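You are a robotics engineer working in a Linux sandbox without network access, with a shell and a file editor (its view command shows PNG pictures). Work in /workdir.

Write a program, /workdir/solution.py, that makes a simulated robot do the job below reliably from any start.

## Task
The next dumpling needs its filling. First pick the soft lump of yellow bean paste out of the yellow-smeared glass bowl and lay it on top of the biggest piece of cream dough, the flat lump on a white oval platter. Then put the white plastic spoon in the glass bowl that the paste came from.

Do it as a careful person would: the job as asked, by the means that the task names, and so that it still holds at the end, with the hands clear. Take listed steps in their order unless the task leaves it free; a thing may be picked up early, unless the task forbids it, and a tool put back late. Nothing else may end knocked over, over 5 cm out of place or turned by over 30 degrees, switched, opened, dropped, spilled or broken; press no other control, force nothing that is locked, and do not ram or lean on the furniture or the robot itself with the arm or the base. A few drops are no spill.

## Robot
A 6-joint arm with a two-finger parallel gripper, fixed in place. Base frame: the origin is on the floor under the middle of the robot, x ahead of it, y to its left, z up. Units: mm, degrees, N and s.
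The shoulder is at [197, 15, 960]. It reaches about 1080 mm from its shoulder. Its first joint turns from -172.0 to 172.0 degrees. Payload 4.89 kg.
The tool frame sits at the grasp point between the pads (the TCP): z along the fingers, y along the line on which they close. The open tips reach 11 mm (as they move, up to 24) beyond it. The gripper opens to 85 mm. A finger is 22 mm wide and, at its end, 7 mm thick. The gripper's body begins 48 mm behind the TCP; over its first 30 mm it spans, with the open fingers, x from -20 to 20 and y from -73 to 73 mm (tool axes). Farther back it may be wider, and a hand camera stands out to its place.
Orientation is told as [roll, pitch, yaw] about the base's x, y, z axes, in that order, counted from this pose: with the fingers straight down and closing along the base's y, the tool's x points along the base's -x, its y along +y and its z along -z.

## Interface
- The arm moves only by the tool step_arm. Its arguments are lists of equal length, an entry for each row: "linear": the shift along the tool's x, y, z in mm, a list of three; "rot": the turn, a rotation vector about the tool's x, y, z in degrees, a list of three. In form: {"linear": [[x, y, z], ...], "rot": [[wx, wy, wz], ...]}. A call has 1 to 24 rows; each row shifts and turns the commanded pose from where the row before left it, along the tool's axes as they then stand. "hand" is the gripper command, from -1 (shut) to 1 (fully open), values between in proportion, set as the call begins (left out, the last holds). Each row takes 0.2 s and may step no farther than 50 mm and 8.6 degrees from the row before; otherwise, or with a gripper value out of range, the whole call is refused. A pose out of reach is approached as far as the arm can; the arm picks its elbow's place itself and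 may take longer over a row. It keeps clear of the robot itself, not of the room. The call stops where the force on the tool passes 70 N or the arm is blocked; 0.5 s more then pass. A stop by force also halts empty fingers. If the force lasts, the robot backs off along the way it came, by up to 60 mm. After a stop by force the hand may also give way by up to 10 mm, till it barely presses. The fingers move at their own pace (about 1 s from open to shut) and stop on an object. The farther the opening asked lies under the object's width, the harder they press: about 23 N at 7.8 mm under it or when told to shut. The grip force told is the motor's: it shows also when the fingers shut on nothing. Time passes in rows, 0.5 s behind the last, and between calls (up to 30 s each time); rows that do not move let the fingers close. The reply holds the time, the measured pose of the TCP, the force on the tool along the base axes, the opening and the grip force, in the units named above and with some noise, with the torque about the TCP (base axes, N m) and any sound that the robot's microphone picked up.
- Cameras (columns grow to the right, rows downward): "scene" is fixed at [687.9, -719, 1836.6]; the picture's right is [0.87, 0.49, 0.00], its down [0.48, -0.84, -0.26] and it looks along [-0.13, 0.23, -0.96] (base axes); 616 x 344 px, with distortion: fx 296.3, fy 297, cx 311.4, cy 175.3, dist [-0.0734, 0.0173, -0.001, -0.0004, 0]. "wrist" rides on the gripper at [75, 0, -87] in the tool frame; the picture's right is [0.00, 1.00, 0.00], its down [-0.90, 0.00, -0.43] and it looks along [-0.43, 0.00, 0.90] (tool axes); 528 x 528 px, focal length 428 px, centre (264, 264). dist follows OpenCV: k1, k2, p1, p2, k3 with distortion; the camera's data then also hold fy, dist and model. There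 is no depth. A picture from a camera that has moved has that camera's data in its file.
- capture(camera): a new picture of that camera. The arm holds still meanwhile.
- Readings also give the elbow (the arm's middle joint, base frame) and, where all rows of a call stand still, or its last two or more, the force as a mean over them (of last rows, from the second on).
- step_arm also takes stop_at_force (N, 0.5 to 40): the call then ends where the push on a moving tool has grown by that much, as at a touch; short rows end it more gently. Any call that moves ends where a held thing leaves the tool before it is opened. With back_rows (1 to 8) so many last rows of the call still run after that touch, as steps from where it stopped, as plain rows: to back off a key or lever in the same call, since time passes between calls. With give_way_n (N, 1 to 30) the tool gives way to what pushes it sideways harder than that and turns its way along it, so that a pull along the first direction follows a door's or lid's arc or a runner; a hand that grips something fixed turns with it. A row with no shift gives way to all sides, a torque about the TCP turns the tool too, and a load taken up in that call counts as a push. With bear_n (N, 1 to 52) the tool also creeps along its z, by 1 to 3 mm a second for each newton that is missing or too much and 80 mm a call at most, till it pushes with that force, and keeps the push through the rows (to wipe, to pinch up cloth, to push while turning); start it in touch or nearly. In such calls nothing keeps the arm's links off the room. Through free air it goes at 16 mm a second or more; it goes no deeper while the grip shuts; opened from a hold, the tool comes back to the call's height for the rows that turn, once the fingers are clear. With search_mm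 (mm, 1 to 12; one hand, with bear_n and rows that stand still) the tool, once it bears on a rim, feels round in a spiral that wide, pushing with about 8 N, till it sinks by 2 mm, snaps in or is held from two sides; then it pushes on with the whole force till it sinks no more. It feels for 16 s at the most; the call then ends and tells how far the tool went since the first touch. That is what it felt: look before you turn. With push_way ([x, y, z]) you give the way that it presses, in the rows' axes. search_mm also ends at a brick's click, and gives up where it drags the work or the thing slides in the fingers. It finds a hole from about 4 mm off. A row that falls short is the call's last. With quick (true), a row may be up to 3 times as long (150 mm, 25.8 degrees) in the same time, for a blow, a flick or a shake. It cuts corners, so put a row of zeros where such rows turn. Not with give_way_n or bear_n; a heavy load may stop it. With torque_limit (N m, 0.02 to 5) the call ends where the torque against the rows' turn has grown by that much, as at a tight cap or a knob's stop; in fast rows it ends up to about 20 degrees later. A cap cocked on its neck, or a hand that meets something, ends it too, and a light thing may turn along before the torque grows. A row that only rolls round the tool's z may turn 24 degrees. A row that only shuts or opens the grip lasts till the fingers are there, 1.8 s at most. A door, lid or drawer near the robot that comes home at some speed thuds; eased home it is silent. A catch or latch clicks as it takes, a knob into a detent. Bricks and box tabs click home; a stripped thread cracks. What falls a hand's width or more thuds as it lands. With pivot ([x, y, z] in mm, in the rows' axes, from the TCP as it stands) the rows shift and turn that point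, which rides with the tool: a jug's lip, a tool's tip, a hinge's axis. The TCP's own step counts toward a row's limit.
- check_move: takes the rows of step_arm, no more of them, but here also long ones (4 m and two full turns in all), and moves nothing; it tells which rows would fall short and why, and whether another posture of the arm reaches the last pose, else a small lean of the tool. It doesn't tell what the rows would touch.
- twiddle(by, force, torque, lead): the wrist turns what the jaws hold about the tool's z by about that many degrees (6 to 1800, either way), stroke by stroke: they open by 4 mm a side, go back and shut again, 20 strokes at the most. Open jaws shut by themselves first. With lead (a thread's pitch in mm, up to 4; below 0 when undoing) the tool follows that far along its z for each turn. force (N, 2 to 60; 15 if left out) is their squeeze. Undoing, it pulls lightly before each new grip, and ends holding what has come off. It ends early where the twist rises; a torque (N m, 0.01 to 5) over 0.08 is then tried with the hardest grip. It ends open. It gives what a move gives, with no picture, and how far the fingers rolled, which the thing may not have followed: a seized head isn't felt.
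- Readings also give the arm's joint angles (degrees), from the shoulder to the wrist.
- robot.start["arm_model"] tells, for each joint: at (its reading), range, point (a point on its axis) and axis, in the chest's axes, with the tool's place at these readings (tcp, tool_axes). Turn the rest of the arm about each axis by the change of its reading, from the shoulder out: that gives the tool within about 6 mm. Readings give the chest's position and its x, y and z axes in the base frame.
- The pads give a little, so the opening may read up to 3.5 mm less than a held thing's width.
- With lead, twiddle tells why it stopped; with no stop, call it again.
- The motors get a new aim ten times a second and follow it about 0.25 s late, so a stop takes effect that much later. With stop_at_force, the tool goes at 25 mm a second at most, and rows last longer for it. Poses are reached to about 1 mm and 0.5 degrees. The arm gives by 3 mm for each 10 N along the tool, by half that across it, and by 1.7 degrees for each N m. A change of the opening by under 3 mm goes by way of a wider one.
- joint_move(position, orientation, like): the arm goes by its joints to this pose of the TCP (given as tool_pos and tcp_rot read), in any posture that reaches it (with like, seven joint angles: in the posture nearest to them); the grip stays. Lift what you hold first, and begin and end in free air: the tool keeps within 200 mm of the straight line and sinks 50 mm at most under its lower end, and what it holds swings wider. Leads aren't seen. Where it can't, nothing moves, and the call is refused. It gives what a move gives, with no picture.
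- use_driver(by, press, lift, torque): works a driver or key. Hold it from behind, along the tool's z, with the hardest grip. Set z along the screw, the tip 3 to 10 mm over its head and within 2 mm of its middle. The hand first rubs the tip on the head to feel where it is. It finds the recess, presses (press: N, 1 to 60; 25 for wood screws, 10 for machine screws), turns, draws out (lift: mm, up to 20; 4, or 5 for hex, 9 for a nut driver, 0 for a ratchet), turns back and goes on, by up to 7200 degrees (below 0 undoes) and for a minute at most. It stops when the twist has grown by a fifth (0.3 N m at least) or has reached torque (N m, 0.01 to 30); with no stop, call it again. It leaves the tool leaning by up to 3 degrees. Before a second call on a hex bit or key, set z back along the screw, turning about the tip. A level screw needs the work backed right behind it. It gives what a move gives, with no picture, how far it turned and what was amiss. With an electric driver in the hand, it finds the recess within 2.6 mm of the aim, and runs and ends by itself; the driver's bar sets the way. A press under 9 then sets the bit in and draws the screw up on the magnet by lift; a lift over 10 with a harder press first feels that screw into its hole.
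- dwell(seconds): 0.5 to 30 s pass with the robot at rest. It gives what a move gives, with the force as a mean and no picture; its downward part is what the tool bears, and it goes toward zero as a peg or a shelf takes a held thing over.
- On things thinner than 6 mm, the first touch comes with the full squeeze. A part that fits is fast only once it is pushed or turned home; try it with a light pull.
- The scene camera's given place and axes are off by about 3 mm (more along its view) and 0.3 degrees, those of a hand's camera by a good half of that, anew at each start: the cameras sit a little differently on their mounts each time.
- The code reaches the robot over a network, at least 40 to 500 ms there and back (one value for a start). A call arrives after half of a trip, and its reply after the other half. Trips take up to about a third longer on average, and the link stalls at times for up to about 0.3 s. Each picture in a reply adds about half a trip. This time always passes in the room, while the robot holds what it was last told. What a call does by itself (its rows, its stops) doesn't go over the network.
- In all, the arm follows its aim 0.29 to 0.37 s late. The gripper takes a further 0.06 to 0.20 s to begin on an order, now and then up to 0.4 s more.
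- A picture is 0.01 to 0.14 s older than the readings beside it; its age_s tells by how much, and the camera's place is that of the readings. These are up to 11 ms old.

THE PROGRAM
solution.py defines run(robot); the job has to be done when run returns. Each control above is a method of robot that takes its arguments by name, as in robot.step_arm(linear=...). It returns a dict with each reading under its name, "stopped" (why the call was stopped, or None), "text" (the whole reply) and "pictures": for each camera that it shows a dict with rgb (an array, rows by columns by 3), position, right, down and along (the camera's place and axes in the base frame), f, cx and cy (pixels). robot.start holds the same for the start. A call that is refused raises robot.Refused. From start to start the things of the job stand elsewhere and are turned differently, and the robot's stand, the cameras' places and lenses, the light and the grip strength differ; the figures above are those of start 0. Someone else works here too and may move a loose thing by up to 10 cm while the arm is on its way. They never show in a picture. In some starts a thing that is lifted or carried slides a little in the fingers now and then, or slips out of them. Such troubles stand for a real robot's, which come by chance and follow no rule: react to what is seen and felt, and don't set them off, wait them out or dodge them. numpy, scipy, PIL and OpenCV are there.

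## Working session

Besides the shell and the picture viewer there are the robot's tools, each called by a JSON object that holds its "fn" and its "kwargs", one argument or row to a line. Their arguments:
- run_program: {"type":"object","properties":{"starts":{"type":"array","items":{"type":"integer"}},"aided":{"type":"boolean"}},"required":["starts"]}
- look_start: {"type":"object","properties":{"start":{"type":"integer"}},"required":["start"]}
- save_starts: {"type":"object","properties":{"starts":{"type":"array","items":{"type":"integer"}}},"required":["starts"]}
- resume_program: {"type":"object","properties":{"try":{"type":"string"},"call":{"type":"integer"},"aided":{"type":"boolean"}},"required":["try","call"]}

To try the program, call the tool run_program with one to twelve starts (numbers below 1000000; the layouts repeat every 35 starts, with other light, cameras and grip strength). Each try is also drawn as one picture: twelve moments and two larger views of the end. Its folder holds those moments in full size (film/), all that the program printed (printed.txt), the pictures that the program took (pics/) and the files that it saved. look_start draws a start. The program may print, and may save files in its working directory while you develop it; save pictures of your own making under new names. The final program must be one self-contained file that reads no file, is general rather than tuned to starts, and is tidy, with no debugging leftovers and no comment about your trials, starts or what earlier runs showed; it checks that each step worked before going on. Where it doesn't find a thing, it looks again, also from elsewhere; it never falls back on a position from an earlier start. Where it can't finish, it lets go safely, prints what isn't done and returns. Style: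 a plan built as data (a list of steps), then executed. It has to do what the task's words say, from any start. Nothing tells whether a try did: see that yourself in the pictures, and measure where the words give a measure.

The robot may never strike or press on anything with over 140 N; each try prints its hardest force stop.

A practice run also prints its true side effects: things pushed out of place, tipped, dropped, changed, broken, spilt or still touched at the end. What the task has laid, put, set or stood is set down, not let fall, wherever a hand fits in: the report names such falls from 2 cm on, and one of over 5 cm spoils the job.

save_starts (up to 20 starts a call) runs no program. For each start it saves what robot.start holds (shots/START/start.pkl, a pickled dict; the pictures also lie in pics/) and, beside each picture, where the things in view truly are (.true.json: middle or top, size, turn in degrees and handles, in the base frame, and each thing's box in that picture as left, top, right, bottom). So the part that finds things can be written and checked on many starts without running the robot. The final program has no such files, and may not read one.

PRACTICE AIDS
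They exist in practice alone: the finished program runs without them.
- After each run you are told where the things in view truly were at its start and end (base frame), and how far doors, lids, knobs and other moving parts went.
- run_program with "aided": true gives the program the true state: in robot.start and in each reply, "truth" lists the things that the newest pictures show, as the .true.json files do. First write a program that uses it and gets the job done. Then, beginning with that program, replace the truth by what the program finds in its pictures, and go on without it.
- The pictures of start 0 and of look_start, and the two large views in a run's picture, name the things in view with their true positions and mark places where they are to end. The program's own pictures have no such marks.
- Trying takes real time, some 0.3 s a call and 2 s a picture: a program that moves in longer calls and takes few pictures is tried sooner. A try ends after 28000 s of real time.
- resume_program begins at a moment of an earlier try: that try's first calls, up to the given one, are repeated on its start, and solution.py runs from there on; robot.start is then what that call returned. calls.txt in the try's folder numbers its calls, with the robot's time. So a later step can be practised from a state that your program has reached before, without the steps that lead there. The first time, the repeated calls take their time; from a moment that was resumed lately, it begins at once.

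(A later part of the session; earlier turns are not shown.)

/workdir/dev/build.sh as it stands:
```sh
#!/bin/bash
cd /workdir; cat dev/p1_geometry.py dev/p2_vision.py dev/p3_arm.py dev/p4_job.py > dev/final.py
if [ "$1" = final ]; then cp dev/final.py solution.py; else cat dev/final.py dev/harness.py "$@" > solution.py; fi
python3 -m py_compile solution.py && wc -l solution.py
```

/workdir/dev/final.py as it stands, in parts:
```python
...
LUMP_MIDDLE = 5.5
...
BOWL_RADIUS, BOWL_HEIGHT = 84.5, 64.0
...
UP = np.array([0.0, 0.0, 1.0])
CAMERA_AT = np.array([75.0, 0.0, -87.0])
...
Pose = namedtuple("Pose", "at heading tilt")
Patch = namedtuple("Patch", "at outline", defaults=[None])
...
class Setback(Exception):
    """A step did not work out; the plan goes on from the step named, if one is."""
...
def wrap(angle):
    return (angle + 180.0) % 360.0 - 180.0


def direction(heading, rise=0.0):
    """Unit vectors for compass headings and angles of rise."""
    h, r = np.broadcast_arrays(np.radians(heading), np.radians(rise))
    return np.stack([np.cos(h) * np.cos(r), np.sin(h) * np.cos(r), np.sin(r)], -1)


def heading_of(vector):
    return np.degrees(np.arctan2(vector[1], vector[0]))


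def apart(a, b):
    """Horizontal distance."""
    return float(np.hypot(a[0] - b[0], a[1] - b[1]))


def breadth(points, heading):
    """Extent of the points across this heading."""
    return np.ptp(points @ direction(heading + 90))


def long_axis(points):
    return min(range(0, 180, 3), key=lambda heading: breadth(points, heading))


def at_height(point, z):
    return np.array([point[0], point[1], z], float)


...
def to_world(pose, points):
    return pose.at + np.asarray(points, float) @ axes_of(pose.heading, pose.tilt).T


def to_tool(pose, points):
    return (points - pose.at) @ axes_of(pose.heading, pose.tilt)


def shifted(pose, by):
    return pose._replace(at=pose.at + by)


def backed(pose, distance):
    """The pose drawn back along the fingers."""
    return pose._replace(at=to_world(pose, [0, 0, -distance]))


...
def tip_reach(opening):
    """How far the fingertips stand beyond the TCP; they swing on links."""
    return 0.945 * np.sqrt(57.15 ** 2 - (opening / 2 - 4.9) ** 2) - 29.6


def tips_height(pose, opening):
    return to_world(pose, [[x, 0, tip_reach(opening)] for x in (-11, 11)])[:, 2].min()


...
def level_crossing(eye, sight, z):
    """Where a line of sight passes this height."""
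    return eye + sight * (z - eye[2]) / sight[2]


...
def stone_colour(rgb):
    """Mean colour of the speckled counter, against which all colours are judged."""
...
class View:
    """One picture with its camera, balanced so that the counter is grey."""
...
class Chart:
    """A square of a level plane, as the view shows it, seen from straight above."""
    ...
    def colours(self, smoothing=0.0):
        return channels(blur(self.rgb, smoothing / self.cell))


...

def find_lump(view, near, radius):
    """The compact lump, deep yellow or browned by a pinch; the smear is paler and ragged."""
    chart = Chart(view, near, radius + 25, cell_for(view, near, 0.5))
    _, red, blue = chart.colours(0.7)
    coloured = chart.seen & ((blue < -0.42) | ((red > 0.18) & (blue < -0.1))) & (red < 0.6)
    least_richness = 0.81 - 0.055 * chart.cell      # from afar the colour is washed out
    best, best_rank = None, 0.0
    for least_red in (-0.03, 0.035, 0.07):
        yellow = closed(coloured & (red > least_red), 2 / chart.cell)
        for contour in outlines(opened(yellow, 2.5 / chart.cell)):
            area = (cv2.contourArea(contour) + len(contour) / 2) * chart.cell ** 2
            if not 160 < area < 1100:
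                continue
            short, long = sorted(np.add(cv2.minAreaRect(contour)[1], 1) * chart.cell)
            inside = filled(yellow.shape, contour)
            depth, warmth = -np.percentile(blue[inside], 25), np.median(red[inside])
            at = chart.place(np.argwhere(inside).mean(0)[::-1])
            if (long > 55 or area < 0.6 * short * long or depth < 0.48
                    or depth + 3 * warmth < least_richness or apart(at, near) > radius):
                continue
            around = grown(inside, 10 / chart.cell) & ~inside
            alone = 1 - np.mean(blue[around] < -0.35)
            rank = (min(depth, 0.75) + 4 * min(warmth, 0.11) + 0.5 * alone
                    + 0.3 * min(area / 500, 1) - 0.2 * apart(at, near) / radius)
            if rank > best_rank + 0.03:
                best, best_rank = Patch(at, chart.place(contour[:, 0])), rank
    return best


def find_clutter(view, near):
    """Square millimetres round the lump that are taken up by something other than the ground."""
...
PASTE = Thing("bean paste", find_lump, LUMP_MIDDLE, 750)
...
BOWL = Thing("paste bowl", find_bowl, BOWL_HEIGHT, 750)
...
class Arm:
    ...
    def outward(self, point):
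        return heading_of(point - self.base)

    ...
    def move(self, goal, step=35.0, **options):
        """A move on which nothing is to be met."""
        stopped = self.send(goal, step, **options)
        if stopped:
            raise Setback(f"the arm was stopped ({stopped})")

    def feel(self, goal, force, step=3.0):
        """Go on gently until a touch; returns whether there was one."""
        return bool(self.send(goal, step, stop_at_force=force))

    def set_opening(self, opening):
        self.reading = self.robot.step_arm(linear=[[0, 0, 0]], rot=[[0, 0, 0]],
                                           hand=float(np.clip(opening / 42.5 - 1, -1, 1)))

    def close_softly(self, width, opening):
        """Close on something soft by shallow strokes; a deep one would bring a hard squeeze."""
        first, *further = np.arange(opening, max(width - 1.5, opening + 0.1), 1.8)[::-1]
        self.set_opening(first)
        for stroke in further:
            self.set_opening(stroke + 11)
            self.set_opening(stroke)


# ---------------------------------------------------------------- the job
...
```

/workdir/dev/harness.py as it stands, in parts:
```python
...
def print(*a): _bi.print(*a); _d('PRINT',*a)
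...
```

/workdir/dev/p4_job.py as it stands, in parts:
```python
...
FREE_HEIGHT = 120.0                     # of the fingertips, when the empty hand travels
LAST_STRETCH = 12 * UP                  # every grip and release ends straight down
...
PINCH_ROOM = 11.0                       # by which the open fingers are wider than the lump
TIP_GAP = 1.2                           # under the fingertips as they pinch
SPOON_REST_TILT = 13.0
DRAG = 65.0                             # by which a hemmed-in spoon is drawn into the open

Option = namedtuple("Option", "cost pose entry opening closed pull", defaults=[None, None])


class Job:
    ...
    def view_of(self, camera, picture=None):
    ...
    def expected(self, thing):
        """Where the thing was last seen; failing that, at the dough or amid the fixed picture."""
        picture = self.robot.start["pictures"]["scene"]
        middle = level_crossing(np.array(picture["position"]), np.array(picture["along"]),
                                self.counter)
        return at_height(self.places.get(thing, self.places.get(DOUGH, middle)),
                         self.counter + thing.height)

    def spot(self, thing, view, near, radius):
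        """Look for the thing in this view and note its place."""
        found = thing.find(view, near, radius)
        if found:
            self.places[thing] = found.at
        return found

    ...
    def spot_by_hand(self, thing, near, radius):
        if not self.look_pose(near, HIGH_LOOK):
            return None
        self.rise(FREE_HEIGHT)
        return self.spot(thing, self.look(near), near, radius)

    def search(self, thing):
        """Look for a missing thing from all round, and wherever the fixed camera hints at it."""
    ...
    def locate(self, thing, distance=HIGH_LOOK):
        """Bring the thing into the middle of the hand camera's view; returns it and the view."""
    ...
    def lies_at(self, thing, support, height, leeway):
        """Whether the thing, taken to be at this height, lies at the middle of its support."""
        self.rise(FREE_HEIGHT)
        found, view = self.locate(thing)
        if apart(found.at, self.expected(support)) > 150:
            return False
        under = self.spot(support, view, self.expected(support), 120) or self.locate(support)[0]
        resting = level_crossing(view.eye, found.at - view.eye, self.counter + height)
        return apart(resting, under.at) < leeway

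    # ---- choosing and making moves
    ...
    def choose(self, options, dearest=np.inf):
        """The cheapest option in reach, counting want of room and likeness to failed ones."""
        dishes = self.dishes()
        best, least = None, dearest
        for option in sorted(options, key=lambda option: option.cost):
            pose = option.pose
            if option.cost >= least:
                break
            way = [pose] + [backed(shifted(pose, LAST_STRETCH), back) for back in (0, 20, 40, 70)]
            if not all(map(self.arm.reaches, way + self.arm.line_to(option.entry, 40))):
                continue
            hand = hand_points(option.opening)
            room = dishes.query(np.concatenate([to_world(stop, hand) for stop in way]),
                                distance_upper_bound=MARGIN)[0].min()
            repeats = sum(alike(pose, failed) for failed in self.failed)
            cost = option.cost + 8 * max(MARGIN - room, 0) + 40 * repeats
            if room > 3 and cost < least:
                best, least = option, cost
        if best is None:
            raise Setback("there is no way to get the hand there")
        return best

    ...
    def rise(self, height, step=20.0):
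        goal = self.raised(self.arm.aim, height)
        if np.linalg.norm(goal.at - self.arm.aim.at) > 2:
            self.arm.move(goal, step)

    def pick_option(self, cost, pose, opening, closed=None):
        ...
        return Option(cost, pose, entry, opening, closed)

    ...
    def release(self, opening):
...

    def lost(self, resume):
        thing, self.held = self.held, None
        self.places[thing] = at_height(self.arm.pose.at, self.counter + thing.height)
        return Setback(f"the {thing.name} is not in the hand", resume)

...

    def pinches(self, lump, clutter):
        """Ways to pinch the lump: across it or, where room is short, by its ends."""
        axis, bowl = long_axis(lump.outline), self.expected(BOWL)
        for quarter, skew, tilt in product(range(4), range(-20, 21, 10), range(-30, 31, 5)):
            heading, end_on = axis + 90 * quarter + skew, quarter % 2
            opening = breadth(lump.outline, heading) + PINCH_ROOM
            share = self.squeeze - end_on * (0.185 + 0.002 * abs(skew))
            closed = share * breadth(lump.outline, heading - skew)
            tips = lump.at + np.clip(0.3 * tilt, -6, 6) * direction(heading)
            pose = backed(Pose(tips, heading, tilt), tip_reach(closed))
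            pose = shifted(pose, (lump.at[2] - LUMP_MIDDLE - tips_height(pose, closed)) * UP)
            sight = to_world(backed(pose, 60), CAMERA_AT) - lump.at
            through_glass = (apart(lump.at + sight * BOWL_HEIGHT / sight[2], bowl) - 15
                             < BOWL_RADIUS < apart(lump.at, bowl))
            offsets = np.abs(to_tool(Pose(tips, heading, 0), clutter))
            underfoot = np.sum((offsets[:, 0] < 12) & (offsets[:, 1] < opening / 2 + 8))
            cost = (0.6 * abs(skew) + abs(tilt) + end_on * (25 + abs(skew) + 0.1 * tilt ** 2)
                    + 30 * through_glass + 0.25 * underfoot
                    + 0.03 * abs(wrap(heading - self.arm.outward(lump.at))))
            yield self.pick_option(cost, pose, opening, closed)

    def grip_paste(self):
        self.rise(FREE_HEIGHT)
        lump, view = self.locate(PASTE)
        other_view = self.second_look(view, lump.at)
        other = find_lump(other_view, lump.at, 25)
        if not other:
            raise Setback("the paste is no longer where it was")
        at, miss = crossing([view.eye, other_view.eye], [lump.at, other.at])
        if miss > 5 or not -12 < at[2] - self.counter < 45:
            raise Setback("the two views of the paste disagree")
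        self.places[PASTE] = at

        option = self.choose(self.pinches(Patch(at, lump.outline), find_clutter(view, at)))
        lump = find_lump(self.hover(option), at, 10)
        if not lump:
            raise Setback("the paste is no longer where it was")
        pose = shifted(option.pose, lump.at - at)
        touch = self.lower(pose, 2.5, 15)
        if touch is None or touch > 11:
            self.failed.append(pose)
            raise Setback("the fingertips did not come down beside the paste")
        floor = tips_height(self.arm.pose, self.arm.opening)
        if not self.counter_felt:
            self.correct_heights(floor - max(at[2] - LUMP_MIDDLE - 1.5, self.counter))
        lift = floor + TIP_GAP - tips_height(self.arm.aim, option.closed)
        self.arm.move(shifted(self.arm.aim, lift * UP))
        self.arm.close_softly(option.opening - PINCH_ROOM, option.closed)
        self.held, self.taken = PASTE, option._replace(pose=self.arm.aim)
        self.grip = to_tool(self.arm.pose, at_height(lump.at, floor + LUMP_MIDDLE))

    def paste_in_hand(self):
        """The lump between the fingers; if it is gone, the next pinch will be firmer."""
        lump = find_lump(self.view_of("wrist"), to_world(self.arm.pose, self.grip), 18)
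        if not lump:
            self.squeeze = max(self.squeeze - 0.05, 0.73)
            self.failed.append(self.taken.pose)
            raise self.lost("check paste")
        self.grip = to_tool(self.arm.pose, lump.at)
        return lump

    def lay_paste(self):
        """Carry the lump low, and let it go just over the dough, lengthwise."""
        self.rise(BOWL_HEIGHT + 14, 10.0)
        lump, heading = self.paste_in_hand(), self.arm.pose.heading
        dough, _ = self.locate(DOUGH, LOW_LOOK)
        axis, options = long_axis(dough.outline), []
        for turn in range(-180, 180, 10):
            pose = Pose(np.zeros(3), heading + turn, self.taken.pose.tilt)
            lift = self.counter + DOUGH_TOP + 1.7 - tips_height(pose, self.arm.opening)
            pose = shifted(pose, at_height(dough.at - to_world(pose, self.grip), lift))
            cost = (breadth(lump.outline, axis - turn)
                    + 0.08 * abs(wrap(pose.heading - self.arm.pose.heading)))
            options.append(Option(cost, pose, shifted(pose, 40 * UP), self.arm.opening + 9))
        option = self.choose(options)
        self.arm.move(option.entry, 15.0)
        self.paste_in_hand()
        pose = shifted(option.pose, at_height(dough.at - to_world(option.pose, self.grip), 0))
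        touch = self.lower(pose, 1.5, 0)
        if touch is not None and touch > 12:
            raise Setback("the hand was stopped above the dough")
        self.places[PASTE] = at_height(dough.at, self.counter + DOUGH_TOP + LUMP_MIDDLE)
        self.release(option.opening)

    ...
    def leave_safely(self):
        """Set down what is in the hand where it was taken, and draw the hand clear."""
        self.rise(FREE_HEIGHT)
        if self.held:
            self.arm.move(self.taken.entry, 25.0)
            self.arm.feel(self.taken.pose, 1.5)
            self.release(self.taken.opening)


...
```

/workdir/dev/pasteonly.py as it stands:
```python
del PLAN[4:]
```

```bash
cd /workdir; cp dev/p4_job.py /tmp/p4_before.py; python3 - <<'EOF'
p='dev/p4_job.py'; s=open(p).read()
def rep(a,b):
    global s
    assert s.count(a)==1,(s.count(a),a); s=s.replace(a,b)
rep('''Option = namedtuple("Option", "cost pose entry opening closed pull", defaults=[None, None])
''','''Option = namedtuple("Option", "cost pose entry opening closed pull", defaults=[None, 0 * UP])
''')
rep('''SPOON_REST_TILT = 13.0
''','''ROOMY = 160.0                           # from the bowl's middle, where any pinch has room
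SPOON_REST_TILT = 13.0
''')
rep('''        if apart(found.at, self.expected(support)) > 150:
            return False
        under = self.spot(support, view, self.expected(support), 120) or self.locate(support)[0]
        resting = level_crossing(view.eye, found.at - view.eye, self.counter + height)
        return apart(resting, under.at) < leeway
''','''        middle = self.expected(support)
        if apart(found.at, middle) > 150:
            return False
        under = self.spot(support, view, middle, 120) or self.locate(support)[0]
        if apart(under.at, middle) < 15:    # not moved, and it was seen better while bare
            self.places[support] = middle
        resting = level_crossing(view.eye, found.at - view.eye, self.counter + height)
        return apart(resting, self.places[support]) < leeway
''')
rep('''            way = [pose] + [backed(shifted(pose, LAST_STRETCH), back) for back in (0, 20, 40, 70)]
''','''            way = [pose, shifted(pose, option.pull)]
            way += [backed(shifted(pose, LAST_STRETCH), back) for back in (0, 20, 40, 70)]
''')
rep('''    def lost(self, resume):''','''    def put_back(self):
        """Set down what is in the hand where it was taken."""
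        self.arm.move(self.taken.entry, 25.0)
        self.arm.feel(self.taken.pose, 1.5)
        self.release(self.taken.opening)

    def lost(self, resume):''')
rep('''        """Set down what is in the hand where it was taken, and draw the hand clear."""
        self.rise(FREE_HEIGHT)
        if self.held:
            self.arm.move(self.taken.entry, 25.0)
            self.arm.feel(self.taken.pose, 1.5)
            self.release(self.taken.opening)
''','''        self.rise(FREE_HEIGHT)
        if self.held:
            self.put_back()
''')
a=s.index("    def pinches(self"); b=s.index("        self.rise(FREE_HEIGHT)\n        lump, view = self.locate(PASTE)")
s=s[:a]+'''    def pinches(self, lump, clutter, may_drag):
        """Ways to pinch the lump, best upright and across it. Beside the bowl, an awkward one
        serves only to draw the lump into the open, for which a light hold will do."""
        axis, bowl = long_axis(lump.outline), self.expected(BOWL)
        cramped = may_drag and 55 < apart(lump.at, bowl) < ROOMY - 10
        way_out = (ROOMY - apart(lump.at, bowl)) * direction(heading_of(lump.at - bowl)) + 1.5 * UP
        for quarter, skew, tilt in product(range(4), range(-20, 21, 10), range(-30, 31, 5)):
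            heading, end_on = axis + 90 * quarter + skew, quarter % 2
            drag = cramped and (end_on or abs(tilt) > 5 or abs(skew) > 10)
            opening = breadth(lump.outline, heading) + PINCH_ROOM
            share = self.squeeze - end_on * (0.04 if drag else 0.185)
            closed = share * breadth(lump.outline, heading - skew)
            tips = lump.at + np.clip(0.3 * tilt, -6, 6) * direction(heading)
            pose = backed(Pose(tips, heading, tilt), tip_reach(closed))
            pose = shifted(pose, (lump.at[2] - LUMP_MIDDLE - tips_height(pose, closed)) * UP)
            sight = to_world(backed(pose, 60), CAMERA_AT) - lump.at
            through_glass = (apart(lump.at + sight * BOWL_HEIGHT / sight[2], bowl) - 15
                             < BOWL_RADIUS < apart(lump.at, bowl))
            offsets = np.abs(to_tool(Pose(tips, heading, 0), clutter))
            underfoot = np.sum((offsets[:, 0] < 12) & (offsets[:, 1] < opening / 2 + 8))
            cost = (25 * end_on + 0.6 * abs(skew) + abs(tilt) + 30 * through_glass
                    + 0.25 * underfoot + 0.03 * abs(wrap(heading - self.arm.outward(lump.at))))
            yield self.pick_option(cost, pose, opening, closed)._replace(pull=way_out * drag)

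    def pinch(self, may_drag):
'''+s[b:]
rep('''        option = self.choose(self.pinches(Patch(at, lump.outline), find_clutter(view, at)))
''','''        options = self.pinches(Patch(at, lump.outline), find_clutter(view, at), may_drag)
        option = self.choose(options)
''')
a=s.index("    def paste_in_hand(self"); b=s.index("    def lay_paste(self")
s=s[:a]+'''    def grip_paste(self):
        self.pinch(may_drag=True)
        if self.taken.pull.any():
            self.arm.feel(shifted(self.arm.aim, self.taken.pull), 4.0, 5.0)
            self.places[PASTE] = at_height(self.arm.pose.at, self.counter + LUMP_MIDDLE)
            self.release(self.taken.opening)
            self.pinch(may_drag=False)

    def paste_in_hand(self):
        """The lump between the fingers; if it has slipped, the next pinch will be firmer."""
        view, pose = self.view_of("wrist"), self.arm.pose
        lump = find_lump(view, to_world(pose, self.grip), 18)
        if lump:
            self.grip = to_tool(pose, lump.at)
            return lump
        self.squeeze = max(self.squeeze - 0.05, 0.73)
        if self.attempt:
            self.failed.append(self.taken.pose)
        if shows_paste(view, to_world(pose, [0, 0, tip_reach(self.arm.opening)])):
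            self.put_back()
            raise Setback("the paste hung loosely from the fingertips", "grip paste")
        raise self.lost("check paste")

'''+s[b:]
rep("DOUGH_TOP + 1.7 - tips_height","DOUGH_TOP + 0.7 - tips_height")
open(p,'w').write(s)

p='dev/p2_vision.py'; s=open(p).read()
rep('''def find_lump(view, near, radius):
    """The compact lump, deep yellow or browned by a pinch; the smear is paler and ragged."""
''','''def paste_coloured(red, blue):
    """Deep yellow, or browned by a pinch."""
    return ((blue < -0.42) | ((red > 0.18) & (blue < -0.1))) & (red < 0.6)


def shows_paste(view, point):
    _, red, blue = Chart(view, point, 4, 0.5).colours(0.7)
    return np.mean(paste_coloured(red, blue)) > 0.5


def find_lump(view, near, radius):
    """The compact lump of paste; the smear in the bowl is paler and ragged."""
''')
rep('''chart.seen & ((blue < -0.42) | ((red > 0.18) & (blue < -0.1))) & (red < 0.6)''','''chart.seen & paste_coloured(red, blue)''')
open(p,'w').write(s)

p='dev/p3_arm.py'; s=open(p).read()
rep('''        for stroke in further:
            self.set_opening(stroke + 11)
            self.set_opening(stroke)
''','''        for stroke in further:
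            if self.opening > stroke + 0.7:
                self.set_opening(stroke + 11)
                self.set_opening(stroke)
''')
open(p,'w').write(s)
EOF
dev/build.sh dev/pasteonly.py; awk 'length>100' dev/final.py
cat > /tmp/t42.py <<'EOF'
import pickle,glob,json,numpy as np
from PIL import Image
exec(open('/workdir/dev/final.py').read())
# dangling pictures of try 125, and in-hand / empty pictures of logged runs
F=sorted(glob.glob('/workdir/runs/055_start125/pics/*wrist.png'))
def load(f):
    j=json.load(open(f[:-3]+'json')); j['rgb']=np.array(Image.open(f).convert('RGB')); return j
st=stone_colour(load(F[1])['rgb'])
for f in F[5:11]:
    p=load(f); v=View(p,st); r,d,a=(np.array(p[k]) for k in('right','down','along'))
    x=-0.9*d-0.43*a; z=-0.43*d+0.9*a; tcp=np.array(p['position'])-75*x+87*z
    print(f[-13:],shows_paste(v,tcp+z*tip_reach(19)),end='; ')
from collections import Counter
C=Counter()
for r in glob.glob('/workdir/runs/04[04-9]_*/log.pkl')+glob.glob('/workdir/runs/050_*/log.pkl'):
    L=pickle.load(open(r,'rb')); st=stone_colour(L[0]['pic']['rgb'])
    for l in L:
        if l.get('tag')=='lay_paste' and l['cam']=='wrist':
            P=Pose(np.array(l['p']),l['rpy'][2],-l['rpy'][1]); t=to_tool(P,np.array(l['truth']['bean paste lump']['centre'],float))
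            C[(bool(np.linalg.norm(t)<38),bool(shows_paste(View(l['pic'],st),to_world(P,[0,0,tip_reach(l['width'])]))))]+=1
print('\n(held, shows):',C)
EOF
python3 /tmp/t42.py
```

```text
1201 solution.py
016_wrist.png False; 031_wrist.png True; 035_wrist.png True; 037_wrist.png True; 040_wrist.png True; 043_wrist.png True; 
(held, shows): Counter({(True, True): 124, (False, False): 40})
```

```bash
cd /workdir; ls dev; cat dev/build.sh; wc -l dev/p*.py; cat dev/p4_job.py
```

```text
aided.py
base.py
build.sh
data.py
drop.py
ev_scene.py
ev_wrist.py
exp_head.py
final.py
final_v1.py
geo.py
harness.py
mont.py
p1_geometry.py
p2_vision.py
p3_arm.py
p4_job.bak
p4_job.py
pasteonly.py
pics.py
quiet.py
show.py
spoondrop.py
stats.py
stick.py
watch.py
#!/bin/bash
cd /workdir; cat dev/p1_geometry.py dev/p2_vision.py dev/p3_arm.py dev/p4_job.py > dev/final.py
if [ "$1" = final ]; then cp dev/final.py solution.py; else cat dev/final.py dev/harness.py "$@" > solution.py; fi
python3 -m py_compile solution.py && wc -l solution.py
  193 dev/p1_geometry.py
  330 dev/p2_vision.py
  105 dev/p3_arm.py
  525 dev/p4_job.py
    1 dev/pasteonly.py
   10 dev/pics.py
 1164 total
# ---------------------------------------------------------------- the job

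HIGH_LOOK, LOW_LOOK = 300.0, 175.0      # from the hand camera to what it looks at
FREE_HEIGHT = 120.0                     # of the fingertips, when the empty hand travels
LAST_STRETCH = 12 * UP                  # every grip and release ends straight down
MARGIN = 12.0                           # wished for between the hand and the dishes
PINCH_ROOM = 11.0                       # by which the open fingers are wider than the lump
TIP_GAP = 1.2                           # under the fingertips as they pinch
ROOMY = 160.0                           # from the bowl's middle, where any pinch has room
SPOON_REST_TILT = 13.0
DRAG = 65.0                             # by which a hemmed-in spoon is drawn into the open

Option = namedtuple("Option", "cost pose entry opening closed pull", defaults=[None, 0 * UP])


class Job:
    """What is known of the room, and the steps of the job."""

    def __init__(self, robot):
        self.robot, self.arm = robot, Arm(robot)
        self.attempt = 0                # how often the step at hand has failed
        self.counter, self.counter_felt = USUAL_COUNTER, False
        self.stone = {}
        self.scene_correction = np.zeros(3)
        self.places = {}
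        self.other_dishes = np.empty((0, 3))
        self.held = None                # the thing in the hand,
        self.taken = None               # the option by which it was gripped
        self.grip = None                # and where it is in the tool frame
        self.failed = []                # poses at which a grip or a release did not work
        self.squeeze = 0.885            # opening on the paste, as a share of its width

    # ---- looking

    def view_of(self, camera, picture=None):
        picture = picture or self.robot.capture(camera=camera)["pictures"][camera]
        if camera not in self.stone:
            self.stone[camera] = stone_colour(picture["rgb"])
        if camera == "scene":
            return View(picture, self.stone[camera], self.scene_correction)
        view = View(picture, self.stone[camera])
        for side in (1, -1):
            view.hide(to_world(self.arm.pose, finger_points(self.arm.opening) * [1, side, 1]))
        return view

    def look_pose(self, target, distance, side=0.0):
        seen_at = CAMERA_AT + [0, side, 0] + distance * SIGHT
        for tilt in range(-5, 46, 3):
            pose = Pose(np.zeros(3), self.arm.outward(target), tilt)
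            pose = shifted(pose, target - to_world(pose, seen_at))
            if self.arm.reaches(pose):
                return pose
        return None

    def look(self, target, distance=HIGH_LOOK, side=0.0):
        pose = self.look_pose(target, distance, side)
        if pose is None:
            raise Setback("the place to look at is out of reach")
        self.arm.move(pose, 25.0 if self.held else 40.0)
        view = self.view_of("wrist")
        if self.held is PASTE:
            half = self.arm.opening / 2
            view.hide(to_world(self.arm.pose, list(product((-22, 22), (-half, half), (12, 28)))))
        return view

    def expected(self, thing):
        """Where the thing was last seen; failing that, at the dough or amid the fixed picture."""
        picture = self.robot.start["pictures"]["scene"]
        middle = level_crossing(np.array(picture["position"]), np.array(picture["along"]),
                                self.counter)
        return at_height(self.places.get(thing, self.places.get(DOUGH, middle)),
                         self.counter + thing.height)

    def spot(self, thing, view, near, radius):
        """Look for the thing in this view and note its place."""
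        found = thing.find(view, near, radius)
        if found:
            self.places[thing] = found.at
        return found

    def spot_in_scene(self, thing, scene):
        return self.spot(thing, scene, self.expected(thing), thing.range)

    def spot_by_hand(self, thing, near, radius):
        if not self.look_pose(near, HIGH_LOOK):
            return None
        self.rise(FREE_HEIGHT)
        return self.spot(thing, self.look(near), near, radius)

    def search(self, thing):
        """Look for a missing thing from all round, and wherever the fixed camera hints at it."""
        middle = self.expected(thing)
        for shift in [0 * UP, *(160 * direction(np.arange(0, 360, 60)))]:
            if self.spot_by_hand(thing, middle + shift, 150):
                return
            hint = thing.find(self.view_of("scene"), middle, thing.range)
            if hint and self.spot_by_hand(thing, at_height(hint.at, middle[2]), 60):
                return
        raise Setback(f"the {thing.name} is not to be seen")

    def locate(self, thing, distance=HIGH_LOOK):
        """Bring the thing into the middle of the hand camera's view; returns it and the view."""
        if thing not in self.places:
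            self.search(thing)
        for side in (0, 0, 30, -30):
            aim = self.places[thing]
            view = self.look(aim, distance, side)
            found = self.spot(thing, view, aim, 120)
            if found and apart(found.at, aim) < 30:
                return found, view
            if not found:
                self.search(thing)
                distance = HIGH_LOOK
        raise Setback(f"the {thing.name} cannot be seen clearly")

    def look_past_glass(self, target, side):
        """Look from beside the target, on the side away from the bowl."""
        across = direction(self.arm.outward(target) + 90)
        return self.look(target, side=np.copysign(side, (self.expected(BOWL) - target) @ across))

    def second_look(self, view, target):
        """Note the bowl if this view has it, then look from beside."""
        self.spot(BOWL, view, at_height(target, self.counter + BOWL_HEIGHT), 190)
        return self.look_past_glass(target, 70)

    def lies_at(self, thing, support, height, leeway):
        """Whether the thing, taken to be at this height, lies at the middle of its support."""
        self.rise(FREE_HEIGHT)
        found, view = self.locate(thing)
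        middle = self.expected(support)
        if apart(found.at, middle) > 150:
            return False
        under = self.spot(support, view, middle, 120) or self.locate(support)[0]
        if apart(under.at, middle) < 15:    # not moved, and it was seen better while bare
            self.places[support] = middle
        resting = level_crossing(view.eye, found.at - view.eye, self.counter + height)
        return apart(resting, self.places[support]) < leeway

    # ---- choosing and making moves

    def dishes(self):
        bowl = [bowl_wall(self.expected(BOWL))] if BOWL in self.places else []
        return cKDTree(np.concatenate([self.other_dishes, *bowl]))

    def choose(self, options, dearest=np.inf):
        """The cheapest option in reach, counting want of room and likeness to failed ones."""
        dishes = self.dishes()
        best, least = None, dearest
        for option in sorted(options, key=lambda option: option.cost):
            pose = option.pose
            if option.cost >= least:
                break
            way = [pose, shifted(pose, option.pull)]
            way += [backed(shifted(pose, LAST_STRETCH), back) for back in (0, 20, 40, 70)]
            if not all(map(self.arm.reaches, way + self.arm.line_to(option.entry, 40))):
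                continue
            hand = hand_points(option.opening)
            room = dishes.query(np.concatenate([to_world(stop, hand) for stop in way]),
                                distance_upper_bound=MARGIN)[0].min()
            repeats = sum(alike(pose, failed) for failed in self.failed)
            cost = option.cost + 8 * max(MARGIN - room, 0) + 40 * repeats
            if room > 3 and cost < least:
                best, least = option, cost
        if best is None:
            raise Setback("there is no way to get the hand there")
        return best

    def raised(self, pose, height):
        """The pose drawn back along the fingers till their tips are so high over the counter."""
        lack = self.counter + height - tips_height(pose, self.arm.opening)
        return backed(pose, max(lack, 0) / np.cos(np.radians(pose.tilt)))

    def rise(self, height, step=20.0):
        goal = self.raised(self.arm.aim, height)
        if np.linalg.norm(goal.at - self.arm.aim.at) > 2:
            self.arm.move(goal, step)

    def pick_option(self, cost, pose, opening, closed=None):
        entry = self.raised(shifted(pose, LAST_STRETCH), FREE_HEIGHT)
        return Option(cost, pose, entry, opening, closed)

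    def hover(self, option):
        """Come down along the fingers to a little short of a grip, and look from there."""
        self.arm.set_opening(option.opening)
        self.arm.move(option.entry)
        if self.arm.feel(backed(shifted(option.pose, LAST_STRETCH), 50), 4.0, 5.0):
            self.failed.append(option.pose)
            raise Setback("something is in the hand's way")
        return self.view_of("wrist")

    def lower(self, pose, force, overshoot):
        """Go on to the pose and past it until a touch; returns how far above it that came."""
        touched = (self.arm.feel(shifted(pose, LAST_STRETCH), force + 1, 5.0)
                   or self.arm.feel(shifted(pose, -overshoot * UP), force, 2.0))
        return self.arm.pose.at[2] - pose.at[2] if touched else None

    def release(self, opening):
        self.arm.set_opening(opening)
        self.held = None
        self.rise(FREE_HEIGHT, 15.0)

    def put_back(self):
        """Set down what is in the hand where it was taken."""
        self.arm.move(self.taken.entry, 25.0)
        self.arm.feel(self.taken.pose, 1.5)
        self.release(self.taken.opening)

    def lost(self, resume):
        thing, self.held = self.held, None
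        self.places[thing] = at_height(self.arm.pose.at, self.counter + thing.height)
        return Setback(f"the {thing.name} is not in the hand", resume)

    # ---- the steps: the room

    def survey(self):
        """Measure the counter's height and take everything's place from the fixed camera."""
        picture = self.robot.start["pictures"]["scene"]
        scene = self.view_of("scene", picture)
        if not self.spot_in_scene(PASTE, scene):
            self.spot_in_scene(DOUGH, scene)
            self.search(PASTE)
        middle = at_height(self.expected(PASTE), self.counter)
        views = [self.look(middle, HIGH_LOOK + 30 * (1 + self.attempt), side) for side in (40, -40)]
        self.counter = counter_height(views, middle)
        self.places[PASTE] = self.expected(PASTE)
        rough = self.spot_in_scene(PASTE, scene)
        exact = rough and find_lump(views[1], rough.at, 20)
        if exact:
            self.scene_correction = exact.at - rough.at
            scene = self.view_of("scene", picture)
        for thing in (PASTE, DOUGH, BOWL, SPOON):
            self.spot_in_scene(thing, scene)
        rims = find_rims(scene, at_height(middle, self.counter + BOWL_HEIGHT), 450)
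        bowls = [bowl_wall(at) for at, _ in rims if apart(at, self.expected(BOWL)) > 30]
        platter = at_height(self.expected(DOUGH), self.counter + PLATTER_HEIGHT)
        self.other_dishes = np.concatenate([find_platter_rim(scene, platter), *bowls])

    def correct_heights(self, by):
        """The first touch tells by how much the hand camera misjudges heights."""
        self.counter, self.counter_felt = self.counter + by, True
        self.places = {thing: at + by * UP for thing, at in self.places.items()}

    # ---- the steps: the paste

    def pinches(self, lump, clutter, may_drag):
        """Ways to pinch the lump, best upright and across it. Beside the bowl, an awkward one
        serves only to draw the lump into the open, for which a light hold will do."""
        axis, bowl = long_axis(lump.outline), self.expected(BOWL)
        cramped = may_drag and 55 < apart(lump.at, bowl) < ROOMY - 10
        way_out = (ROOMY - apart(lump.at, bowl)) * direction(heading_of(lump.at - bowl)) + 1.5 * UP
        for quarter, skew, tilt in product(range(4), range(-20, 21, 10), range(-30, 31, 5)):
            heading, end_on = axis + 90 * quarter + skew, quarter % 2
            drag = cramped and (end_on or abs(tilt) > 5 or abs(skew) > 10)
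            opening = breadth(lump.outline, heading) + PINCH_ROOM
            share = self.squeeze - end_on * (0.04 if drag else 0.185)
            closed = share * breadth(lump.outline, heading - skew)
            tips = lump.at + np.clip(0.3 * tilt, -6, 6) * direction(heading)
            pose = backed(Pose(tips, heading, tilt), tip_reach(closed))
            pose = shifted(pose, (lump.at[2] - LUMP_MIDDLE - tips_height(pose, closed)) * UP)
            sight = to_world(backed(pose, 60), CAMERA_AT) - lump.at
            through_glass = (apart(lump.at + sight * BOWL_HEIGHT / sight[2], bowl) - 15
                             < BOWL_RADIUS < apart(lump.at, bowl))
            offsets = np.abs(to_tool(Pose(tips, heading, 0), clutter))
            underfoot = np.sum((offsets[:, 0] < 12) & (offsets[:, 1] < opening / 2 + 8))
            cost = (25 * end_on + 0.6 * abs(skew) + abs(tilt) + 30 * through_glass
                    + 0.25 * underfoot + 0.03 * abs(wrap(heading - self.arm.outward(lump.at))))
            yield self.pick_option(cost, pose, opening, closed)._replace(pull=way_out * drag)

    def pinch(self, may_drag):
        self.rise(FREE_HEIGHT)
        lump, view = self.locate(PASTE)
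        other_view = self.second_look(view, lump.at)
        other = find_lump(other_view, lump.at, 25)
        if not other:
            raise Setback("the paste is no longer where it was")
        at, miss = crossing([view.eye, other_view.eye], [lump.at, other.at])
        if miss > 5 or not -12 < at[2] - self.counter < 45:
            raise Setback("the two views of the paste disagree")
        self.places[PASTE] = at

        options = self.pinches(Patch(at, lump.outline), find_clutter(view, at), may_drag)
        option = self.choose(options)
        lump = find_lump(self.hover(option), at, 10)
        if not lump:
            raise Setback("the paste is no longer where it was")
        pose = shifted(option.pose, lump.at - at)
        touch = self.lower(pose, 2.5, 15)
        if touch is None or touch > 11:
            self.failed.append(pose)
            raise Setback("the fingertips did not come down beside the paste")
        floor = tips_height(self.arm.pose, self.arm.opening)
        if not self.counter_felt:
            self.correct_heights(floor - max(at[2] - LUMP_MIDDLE - 1.5, self.counter))
        lift = floor + TIP_GAP - tips_height(self.arm.aim, option.closed)
        self.arm.move(shifted(self.arm.aim, lift * UP))
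        self.arm.close_softly(option.opening - PINCH_ROOM, option.closed)
        self.held, self.taken = PASTE, option._replace(pose=self.arm.aim)
        self.grip = to_tool(self.arm.pose, at_height(lump.at, floor + LUMP_MIDDLE))

    def grip_paste(self):
        self.pinch(may_drag=True)
        if self.taken.pull.any():
            self.arm.feel(shifted(self.arm.aim, self.taken.pull), 4.0, 5.0)
            self.places[PASTE] = at_height(self.arm.pose.at, self.counter + LUMP_MIDDLE)
            self.release(self.taken.opening)
            self.pinch(may_drag=False)

    def paste_in_hand(self):
        """The lump between the fingers; if it has slipped, the next pinch will be firmer."""
        view, pose = self.view_of("wrist"), self.arm.pose
        lump = find_lump(view, to_world(pose, self.grip), 18)
        if lump:
            self.grip = to_tool(pose, lump.at)
            return lump
        self.squeeze = max(self.squeeze - 0.05, 0.73)
        if self.attempt:
            self.failed.append(self.taken.pose)
        if shows_paste(view, to_world(pose, [0, 0, tip_reach(self.arm.opening)])):
            self.put_back()
            raise Setback("the paste hung loosely from the fingertips", "grip paste")
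        raise self.lost("check paste")

    def lay_paste(self):
        """Carry the lump low, and let it go just over the dough, lengthwise."""
        self.rise(BOWL_HEIGHT + 14, 10.0)
        lump, heading = self.paste_in_hand(), self.arm.pose.heading
        dough, _ = self.locate(DOUGH, LOW_LOOK)
        axis, options = long_axis(dough.outline), []
        for turn in range(-180, 180, 10):
            pose = Pose(np.zeros(3), heading + turn, self.taken.pose.tilt)
            lift = self.counter + DOUGH_TOP + 0.7 - tips_height(pose, self.arm.opening)
            pose = shifted(pose, at_height(dough.at - to_world(pose, self.grip), lift))
            cost = (breadth(lump.outline, axis - turn)
                    + 0.08 * abs(wrap(pose.heading - self.arm.pose.heading)))
            options.append(Option(cost, pose, shifted(pose, 40 * UP), self.arm.opening + 9))
        option = self.choose(options)
        self.arm.move(option.entry, 15.0)
        self.paste_in_hand()
        pose = shifted(option.pose, at_height(dough.at - to_world(option.pose, self.grip), 0))
        touch = self.lower(pose, 1.5, 0)
        if touch is not None and touch > 12:
            raise Setback("the hand was stopped above the dough")
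        self.places[PASTE] = at_height(dough.at, self.counter + DOUGH_TOP + LUMP_MIDDLE)
        self.release(option.opening)

    def check_paste(self):
        if not self.lies_at(PASTE, DOUGH, DOUGH_TOP + LUMP_MIDDLE, 12):
            raise Setback("the paste does not lie on the dough", "grip paste")

    # ---- the steps: the spoon

    def spoon_grips(self, spoon):
        """Ways to grip the handle: best at the neck, leaning as the hand must at the bowl."""
        bowl = at_height(self.expected(BOWL), self.counter + 115)
        outward = self.arm.outward(bowl)
        needed = next((tilt for tilt in range(14, 27, 2) if self.arm.reaches(
            Pose(bowl + 12 * direction(outward), outward, tilt))), 28)
        for along, opening, flip, lean in product((2, 18, 34, 52), (28, 19), (1, -1),
                                                  range(-20, 21, 2)):
            point = spoon_points(spoon, [[along, 0, 2]])[0]
            pose = Pose(point, spoon.heading + 90 - 90 * flip, flip * spoon.tilt + lean)
            cost = abs(flip * SPOON_REST_TILT + lean - needed) + along + 2 * (28 - opening)
            yield self.pick_option(cost, backed(pose, tip_reach(opening) - 10), opening)

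    def hooks(self, spoon):
        """Ways to set the shut, leaning fingertips in the spoon's hollow or behind its handle."""
        dishes, hand = self.dishes(), hand_points(0)
        for along, way, tilt in product((-42, 55), range(0, 360, 15), (-42, -32, -22, 22, 32, 42)):
            pull = DRAG * direction(way)
            edge = spoon_points(spoon, [[along, 0, -4]])[0] - 8 * direction(way)
            pose = Pose(np.zeros(3), way + 180 * (tilt > 0), tilt)
            pose = shifted(pose, edge - to_world(pose, [np.copysign(11, tilt), 0, tip_reach(0)]))
            finish = to_world(shifted(pose, pull), hand)
            if np.isinf(dishes.query(finish, distance_upper_bound=MARGIN / 2)[0]).all():
                gain = dishes.query(edge + pull + 50 * UP)[0]
                cost = (along > 0) * (20 + 60 * abs(direction(way) @ direction(spoon.heading)))
                option = self.pick_option(cost + 0.3 * abs(tilt) - gain, pose, 0.0)
                yield option._replace(pull=pull)

    def drag_spoon(self, spoon):
        """Drag the spoon away from the dish that keeps the hand from it."""
        option = self.choose(self.hooks(spoon))
        self.hover(option)
        self.lower(option.pose, 2.0, 20)
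        self.places[SPOON] = spoon.at + option.pull / 2
        self.arm.move(shifted(self.arm.aim, option.pull), 5.0, bear_n=2.0)
        self.arm.take_bearings()
        self.rise(FREE_HEIGHT)

    def uncover_spoon(self):
        """Drag the spoon out if it lies under the bowl's overhang."""
        near, bowl = at_height(self.expected(SPOON), self.counter + 5), self.expected(BOWL)
        if apart(near, bowl) < 2 * BOWL_RADIUS:
            view = self.look_past_glass(near, 110)
            view.hide(bowl_wall(bowl))
            spoon = find_spoon(view, near, 100)
            if spoon and apart(spoon.at, bowl) < BOWL_RADIUS + 10:
                self.drag_spoon(spoon)

    def note_spoon_grip(self, spoon):
        self.grip = to_tool(self.arm.pose, spoon_points(spoon, [[0, 0, 0], [50, 0, 0]])) * [1, 0, 1]

    def grip_spoon(self):
        self.rise(FREE_HEIGHT)
        self.uncover_spoon()
        spoon, view = self.locate(SPOON)
        views = [view, self.second_look(view, spoon.at)]
        spoon, score = fit_spoon(views, spoon._replace(tilt=7.0), (3, 3, 10, 2, 10))
        if score < 0.55:
            raise Setback("the two views of the spoon disagree")
        self.places[SPOON] = spoon.at
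        self.spot_in_scene(BOWL, self.view_of("scene"))

        try:
            option = self.choose(self.spoon_grips(spoon), dearest=65)
        except Setback as no_room:
            self.drag_spoon(spoon)
            raise Setback("the spoon lay too near a dish to be gripped") from no_room
        nearer, score = fit_spoon([self.hover(option)], spoon, (3, 3, 2, 2, 2))
        if score < 0.55:
            raise Setback("the spoon is no longer where it was")
        pose = shifted(option.pose, nearer.at - spoon.at)
        touch = self.lower(pose, 2.5, 9)
        if touch is not None and touch > 12:
            self.failed.append(pose)
            raise Setback("the fingertips did not come down beside the handle")
        self.arm.move(backed(self.arm.aim, 1.5))
        self.arm.set_opening(0)
        if not 4 < self.arm.opening < 15:
            self.failed.append(pose)
            self.release(option.opening)
            raise Setback("the fingers did not close on the handle")
        self.held, self.taken = SPOON, option._replace(pose=self.arm.aim)
        self.note_spoon_grip(nearer)

    def check_spoon_held(self):
        if self.arm.opening < 3:
            raise self.lost("grip spoon")

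    def lift_spoon(self):
        """Ease the spoon up and away from what its tip rests against, then lift it."""
        self.check_spoon_held()
        spoon = carried_spoon(self.arm.pose, self.grip)
        self.arm.move(shifted(self.arm.aim, 3 * direction(spoon.heading) + 15 * UP), 6.0)
        self.rise(BOWL_HEIGHT + 30)
        self.check_spoon_held()

    def put_spoon(self):
        """Lower the spoon into the bowl, lying as it will rest, until it touches."""
        self.check_spoon_held()
        self.rise(BOWL_HEIGHT + 30)
        bowl, view = self.locate(BOWL, LOW_LOOK)
        self.check_spoon_held()
        spoon, score = fit_spoon([view], carried_spoon(self.arm.pose, self.grip), (6, 6, 3, 1, 2))
        if score > 0.5:
            self.note_spoon_grip(spoon)

        foot, options = at_height(bowl.at, self.counter), []
        for turn, tilt in product(range(-135, 136, 15), range(-30, 43, 2)):
            pose = Pose(np.zeros(3), self.arm.outward(foot) + turn, tilt)
            spoon = carried_spoon(pose, self.grip)
            if -6 < spoon.tilt < 28:
                pose = shifted(pose, foot + resting_place(spoon) - spoon.at)
                cost = abs(spoon.tilt - SPOON_REST_TILT) + 0.5 * abs(tilt) + 0.1 * abs(turn)
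                options.append(Option(cost, pose, shifted(pose, 60 * UP), 22.0))
        option = self.choose(options)
        self.arm.move(option.entry, 15.0)
        touch = self.lower(option.pose, 1.5, 14)
        self.check_spoon_held()
        if touch is None or touch > min(18 + 6 * self.attempt, 32):
            self.failed.append(option.pose)
            self.arm.move(option.entry, 15.0)
            raise Setback("the spoon did not come to rest in the bowl")
        self.places[SPOON] = carried_spoon(self.arm.pose, self.grip).at
        self.release(option.opening)

    def check_spoon(self):
        if not self.lies_at(SPOON, BOWL, BOWL_HEIGHT / 2, 35):
            raise Setback("the spoon does not lie in the bowl", "grip spoon")

    def leave_safely(self):
        self.rise(FREE_HEIGHT)
        if self.held:
            self.put_back()


Step = namedtuple("Step", "name action goal tries")
PLAN = [
    Step("survey", Job.survey, "find the things", 3),
    Step("grip paste", Job.grip_paste, "pinch the bean paste", 8),
    Step("lay paste", Job.lay_paste, "lay it on the biggest piece of dough", 8),
    Step("check paste", Job.check_paste, "see that it lies there", 7),
    Step("grip spoon", Job.grip_spoon, "grip the spoon", 8),
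    Step("lift spoon", Job.lift_spoon, "lift it", 8),
    Step("put spoon", Job.put_spoon, "put it in the paste bowl", 10),
    Step("check spoon", Job.check_spoon, "see that it lies there", 4),
    Step("check again", Job.check_paste, "see that the paste has stayed on the dough", 3),
]


def run(robot):
    job = Job(robot)
    names = [step.name for step in PLAN]
    failures = dict.fromkeys(names, 0)
    index = 0
    while index < len(PLAN):
        step = PLAN[index]
        job.attempt = failures[step.name]
        try:
            step.action(job)
            index += 1
        except Setback as setback:
            print(f"{step.name}: {setback}")
            failures[step.name] += 1
            index = names.index(setback.resume or step.name)
            if failures[step.name] >= step.tries:
                break
    if index == len(PLAN):
        print("Done: the paste lies on the dough and the spoon in the paste bowl.")
        return
    try:
        job.leave_safely()
    except Setback as setback:
        print(f"leaving: {setback}")
    print("Not done: " + "; ".join(step.goal for step in PLAN[index:]))
```

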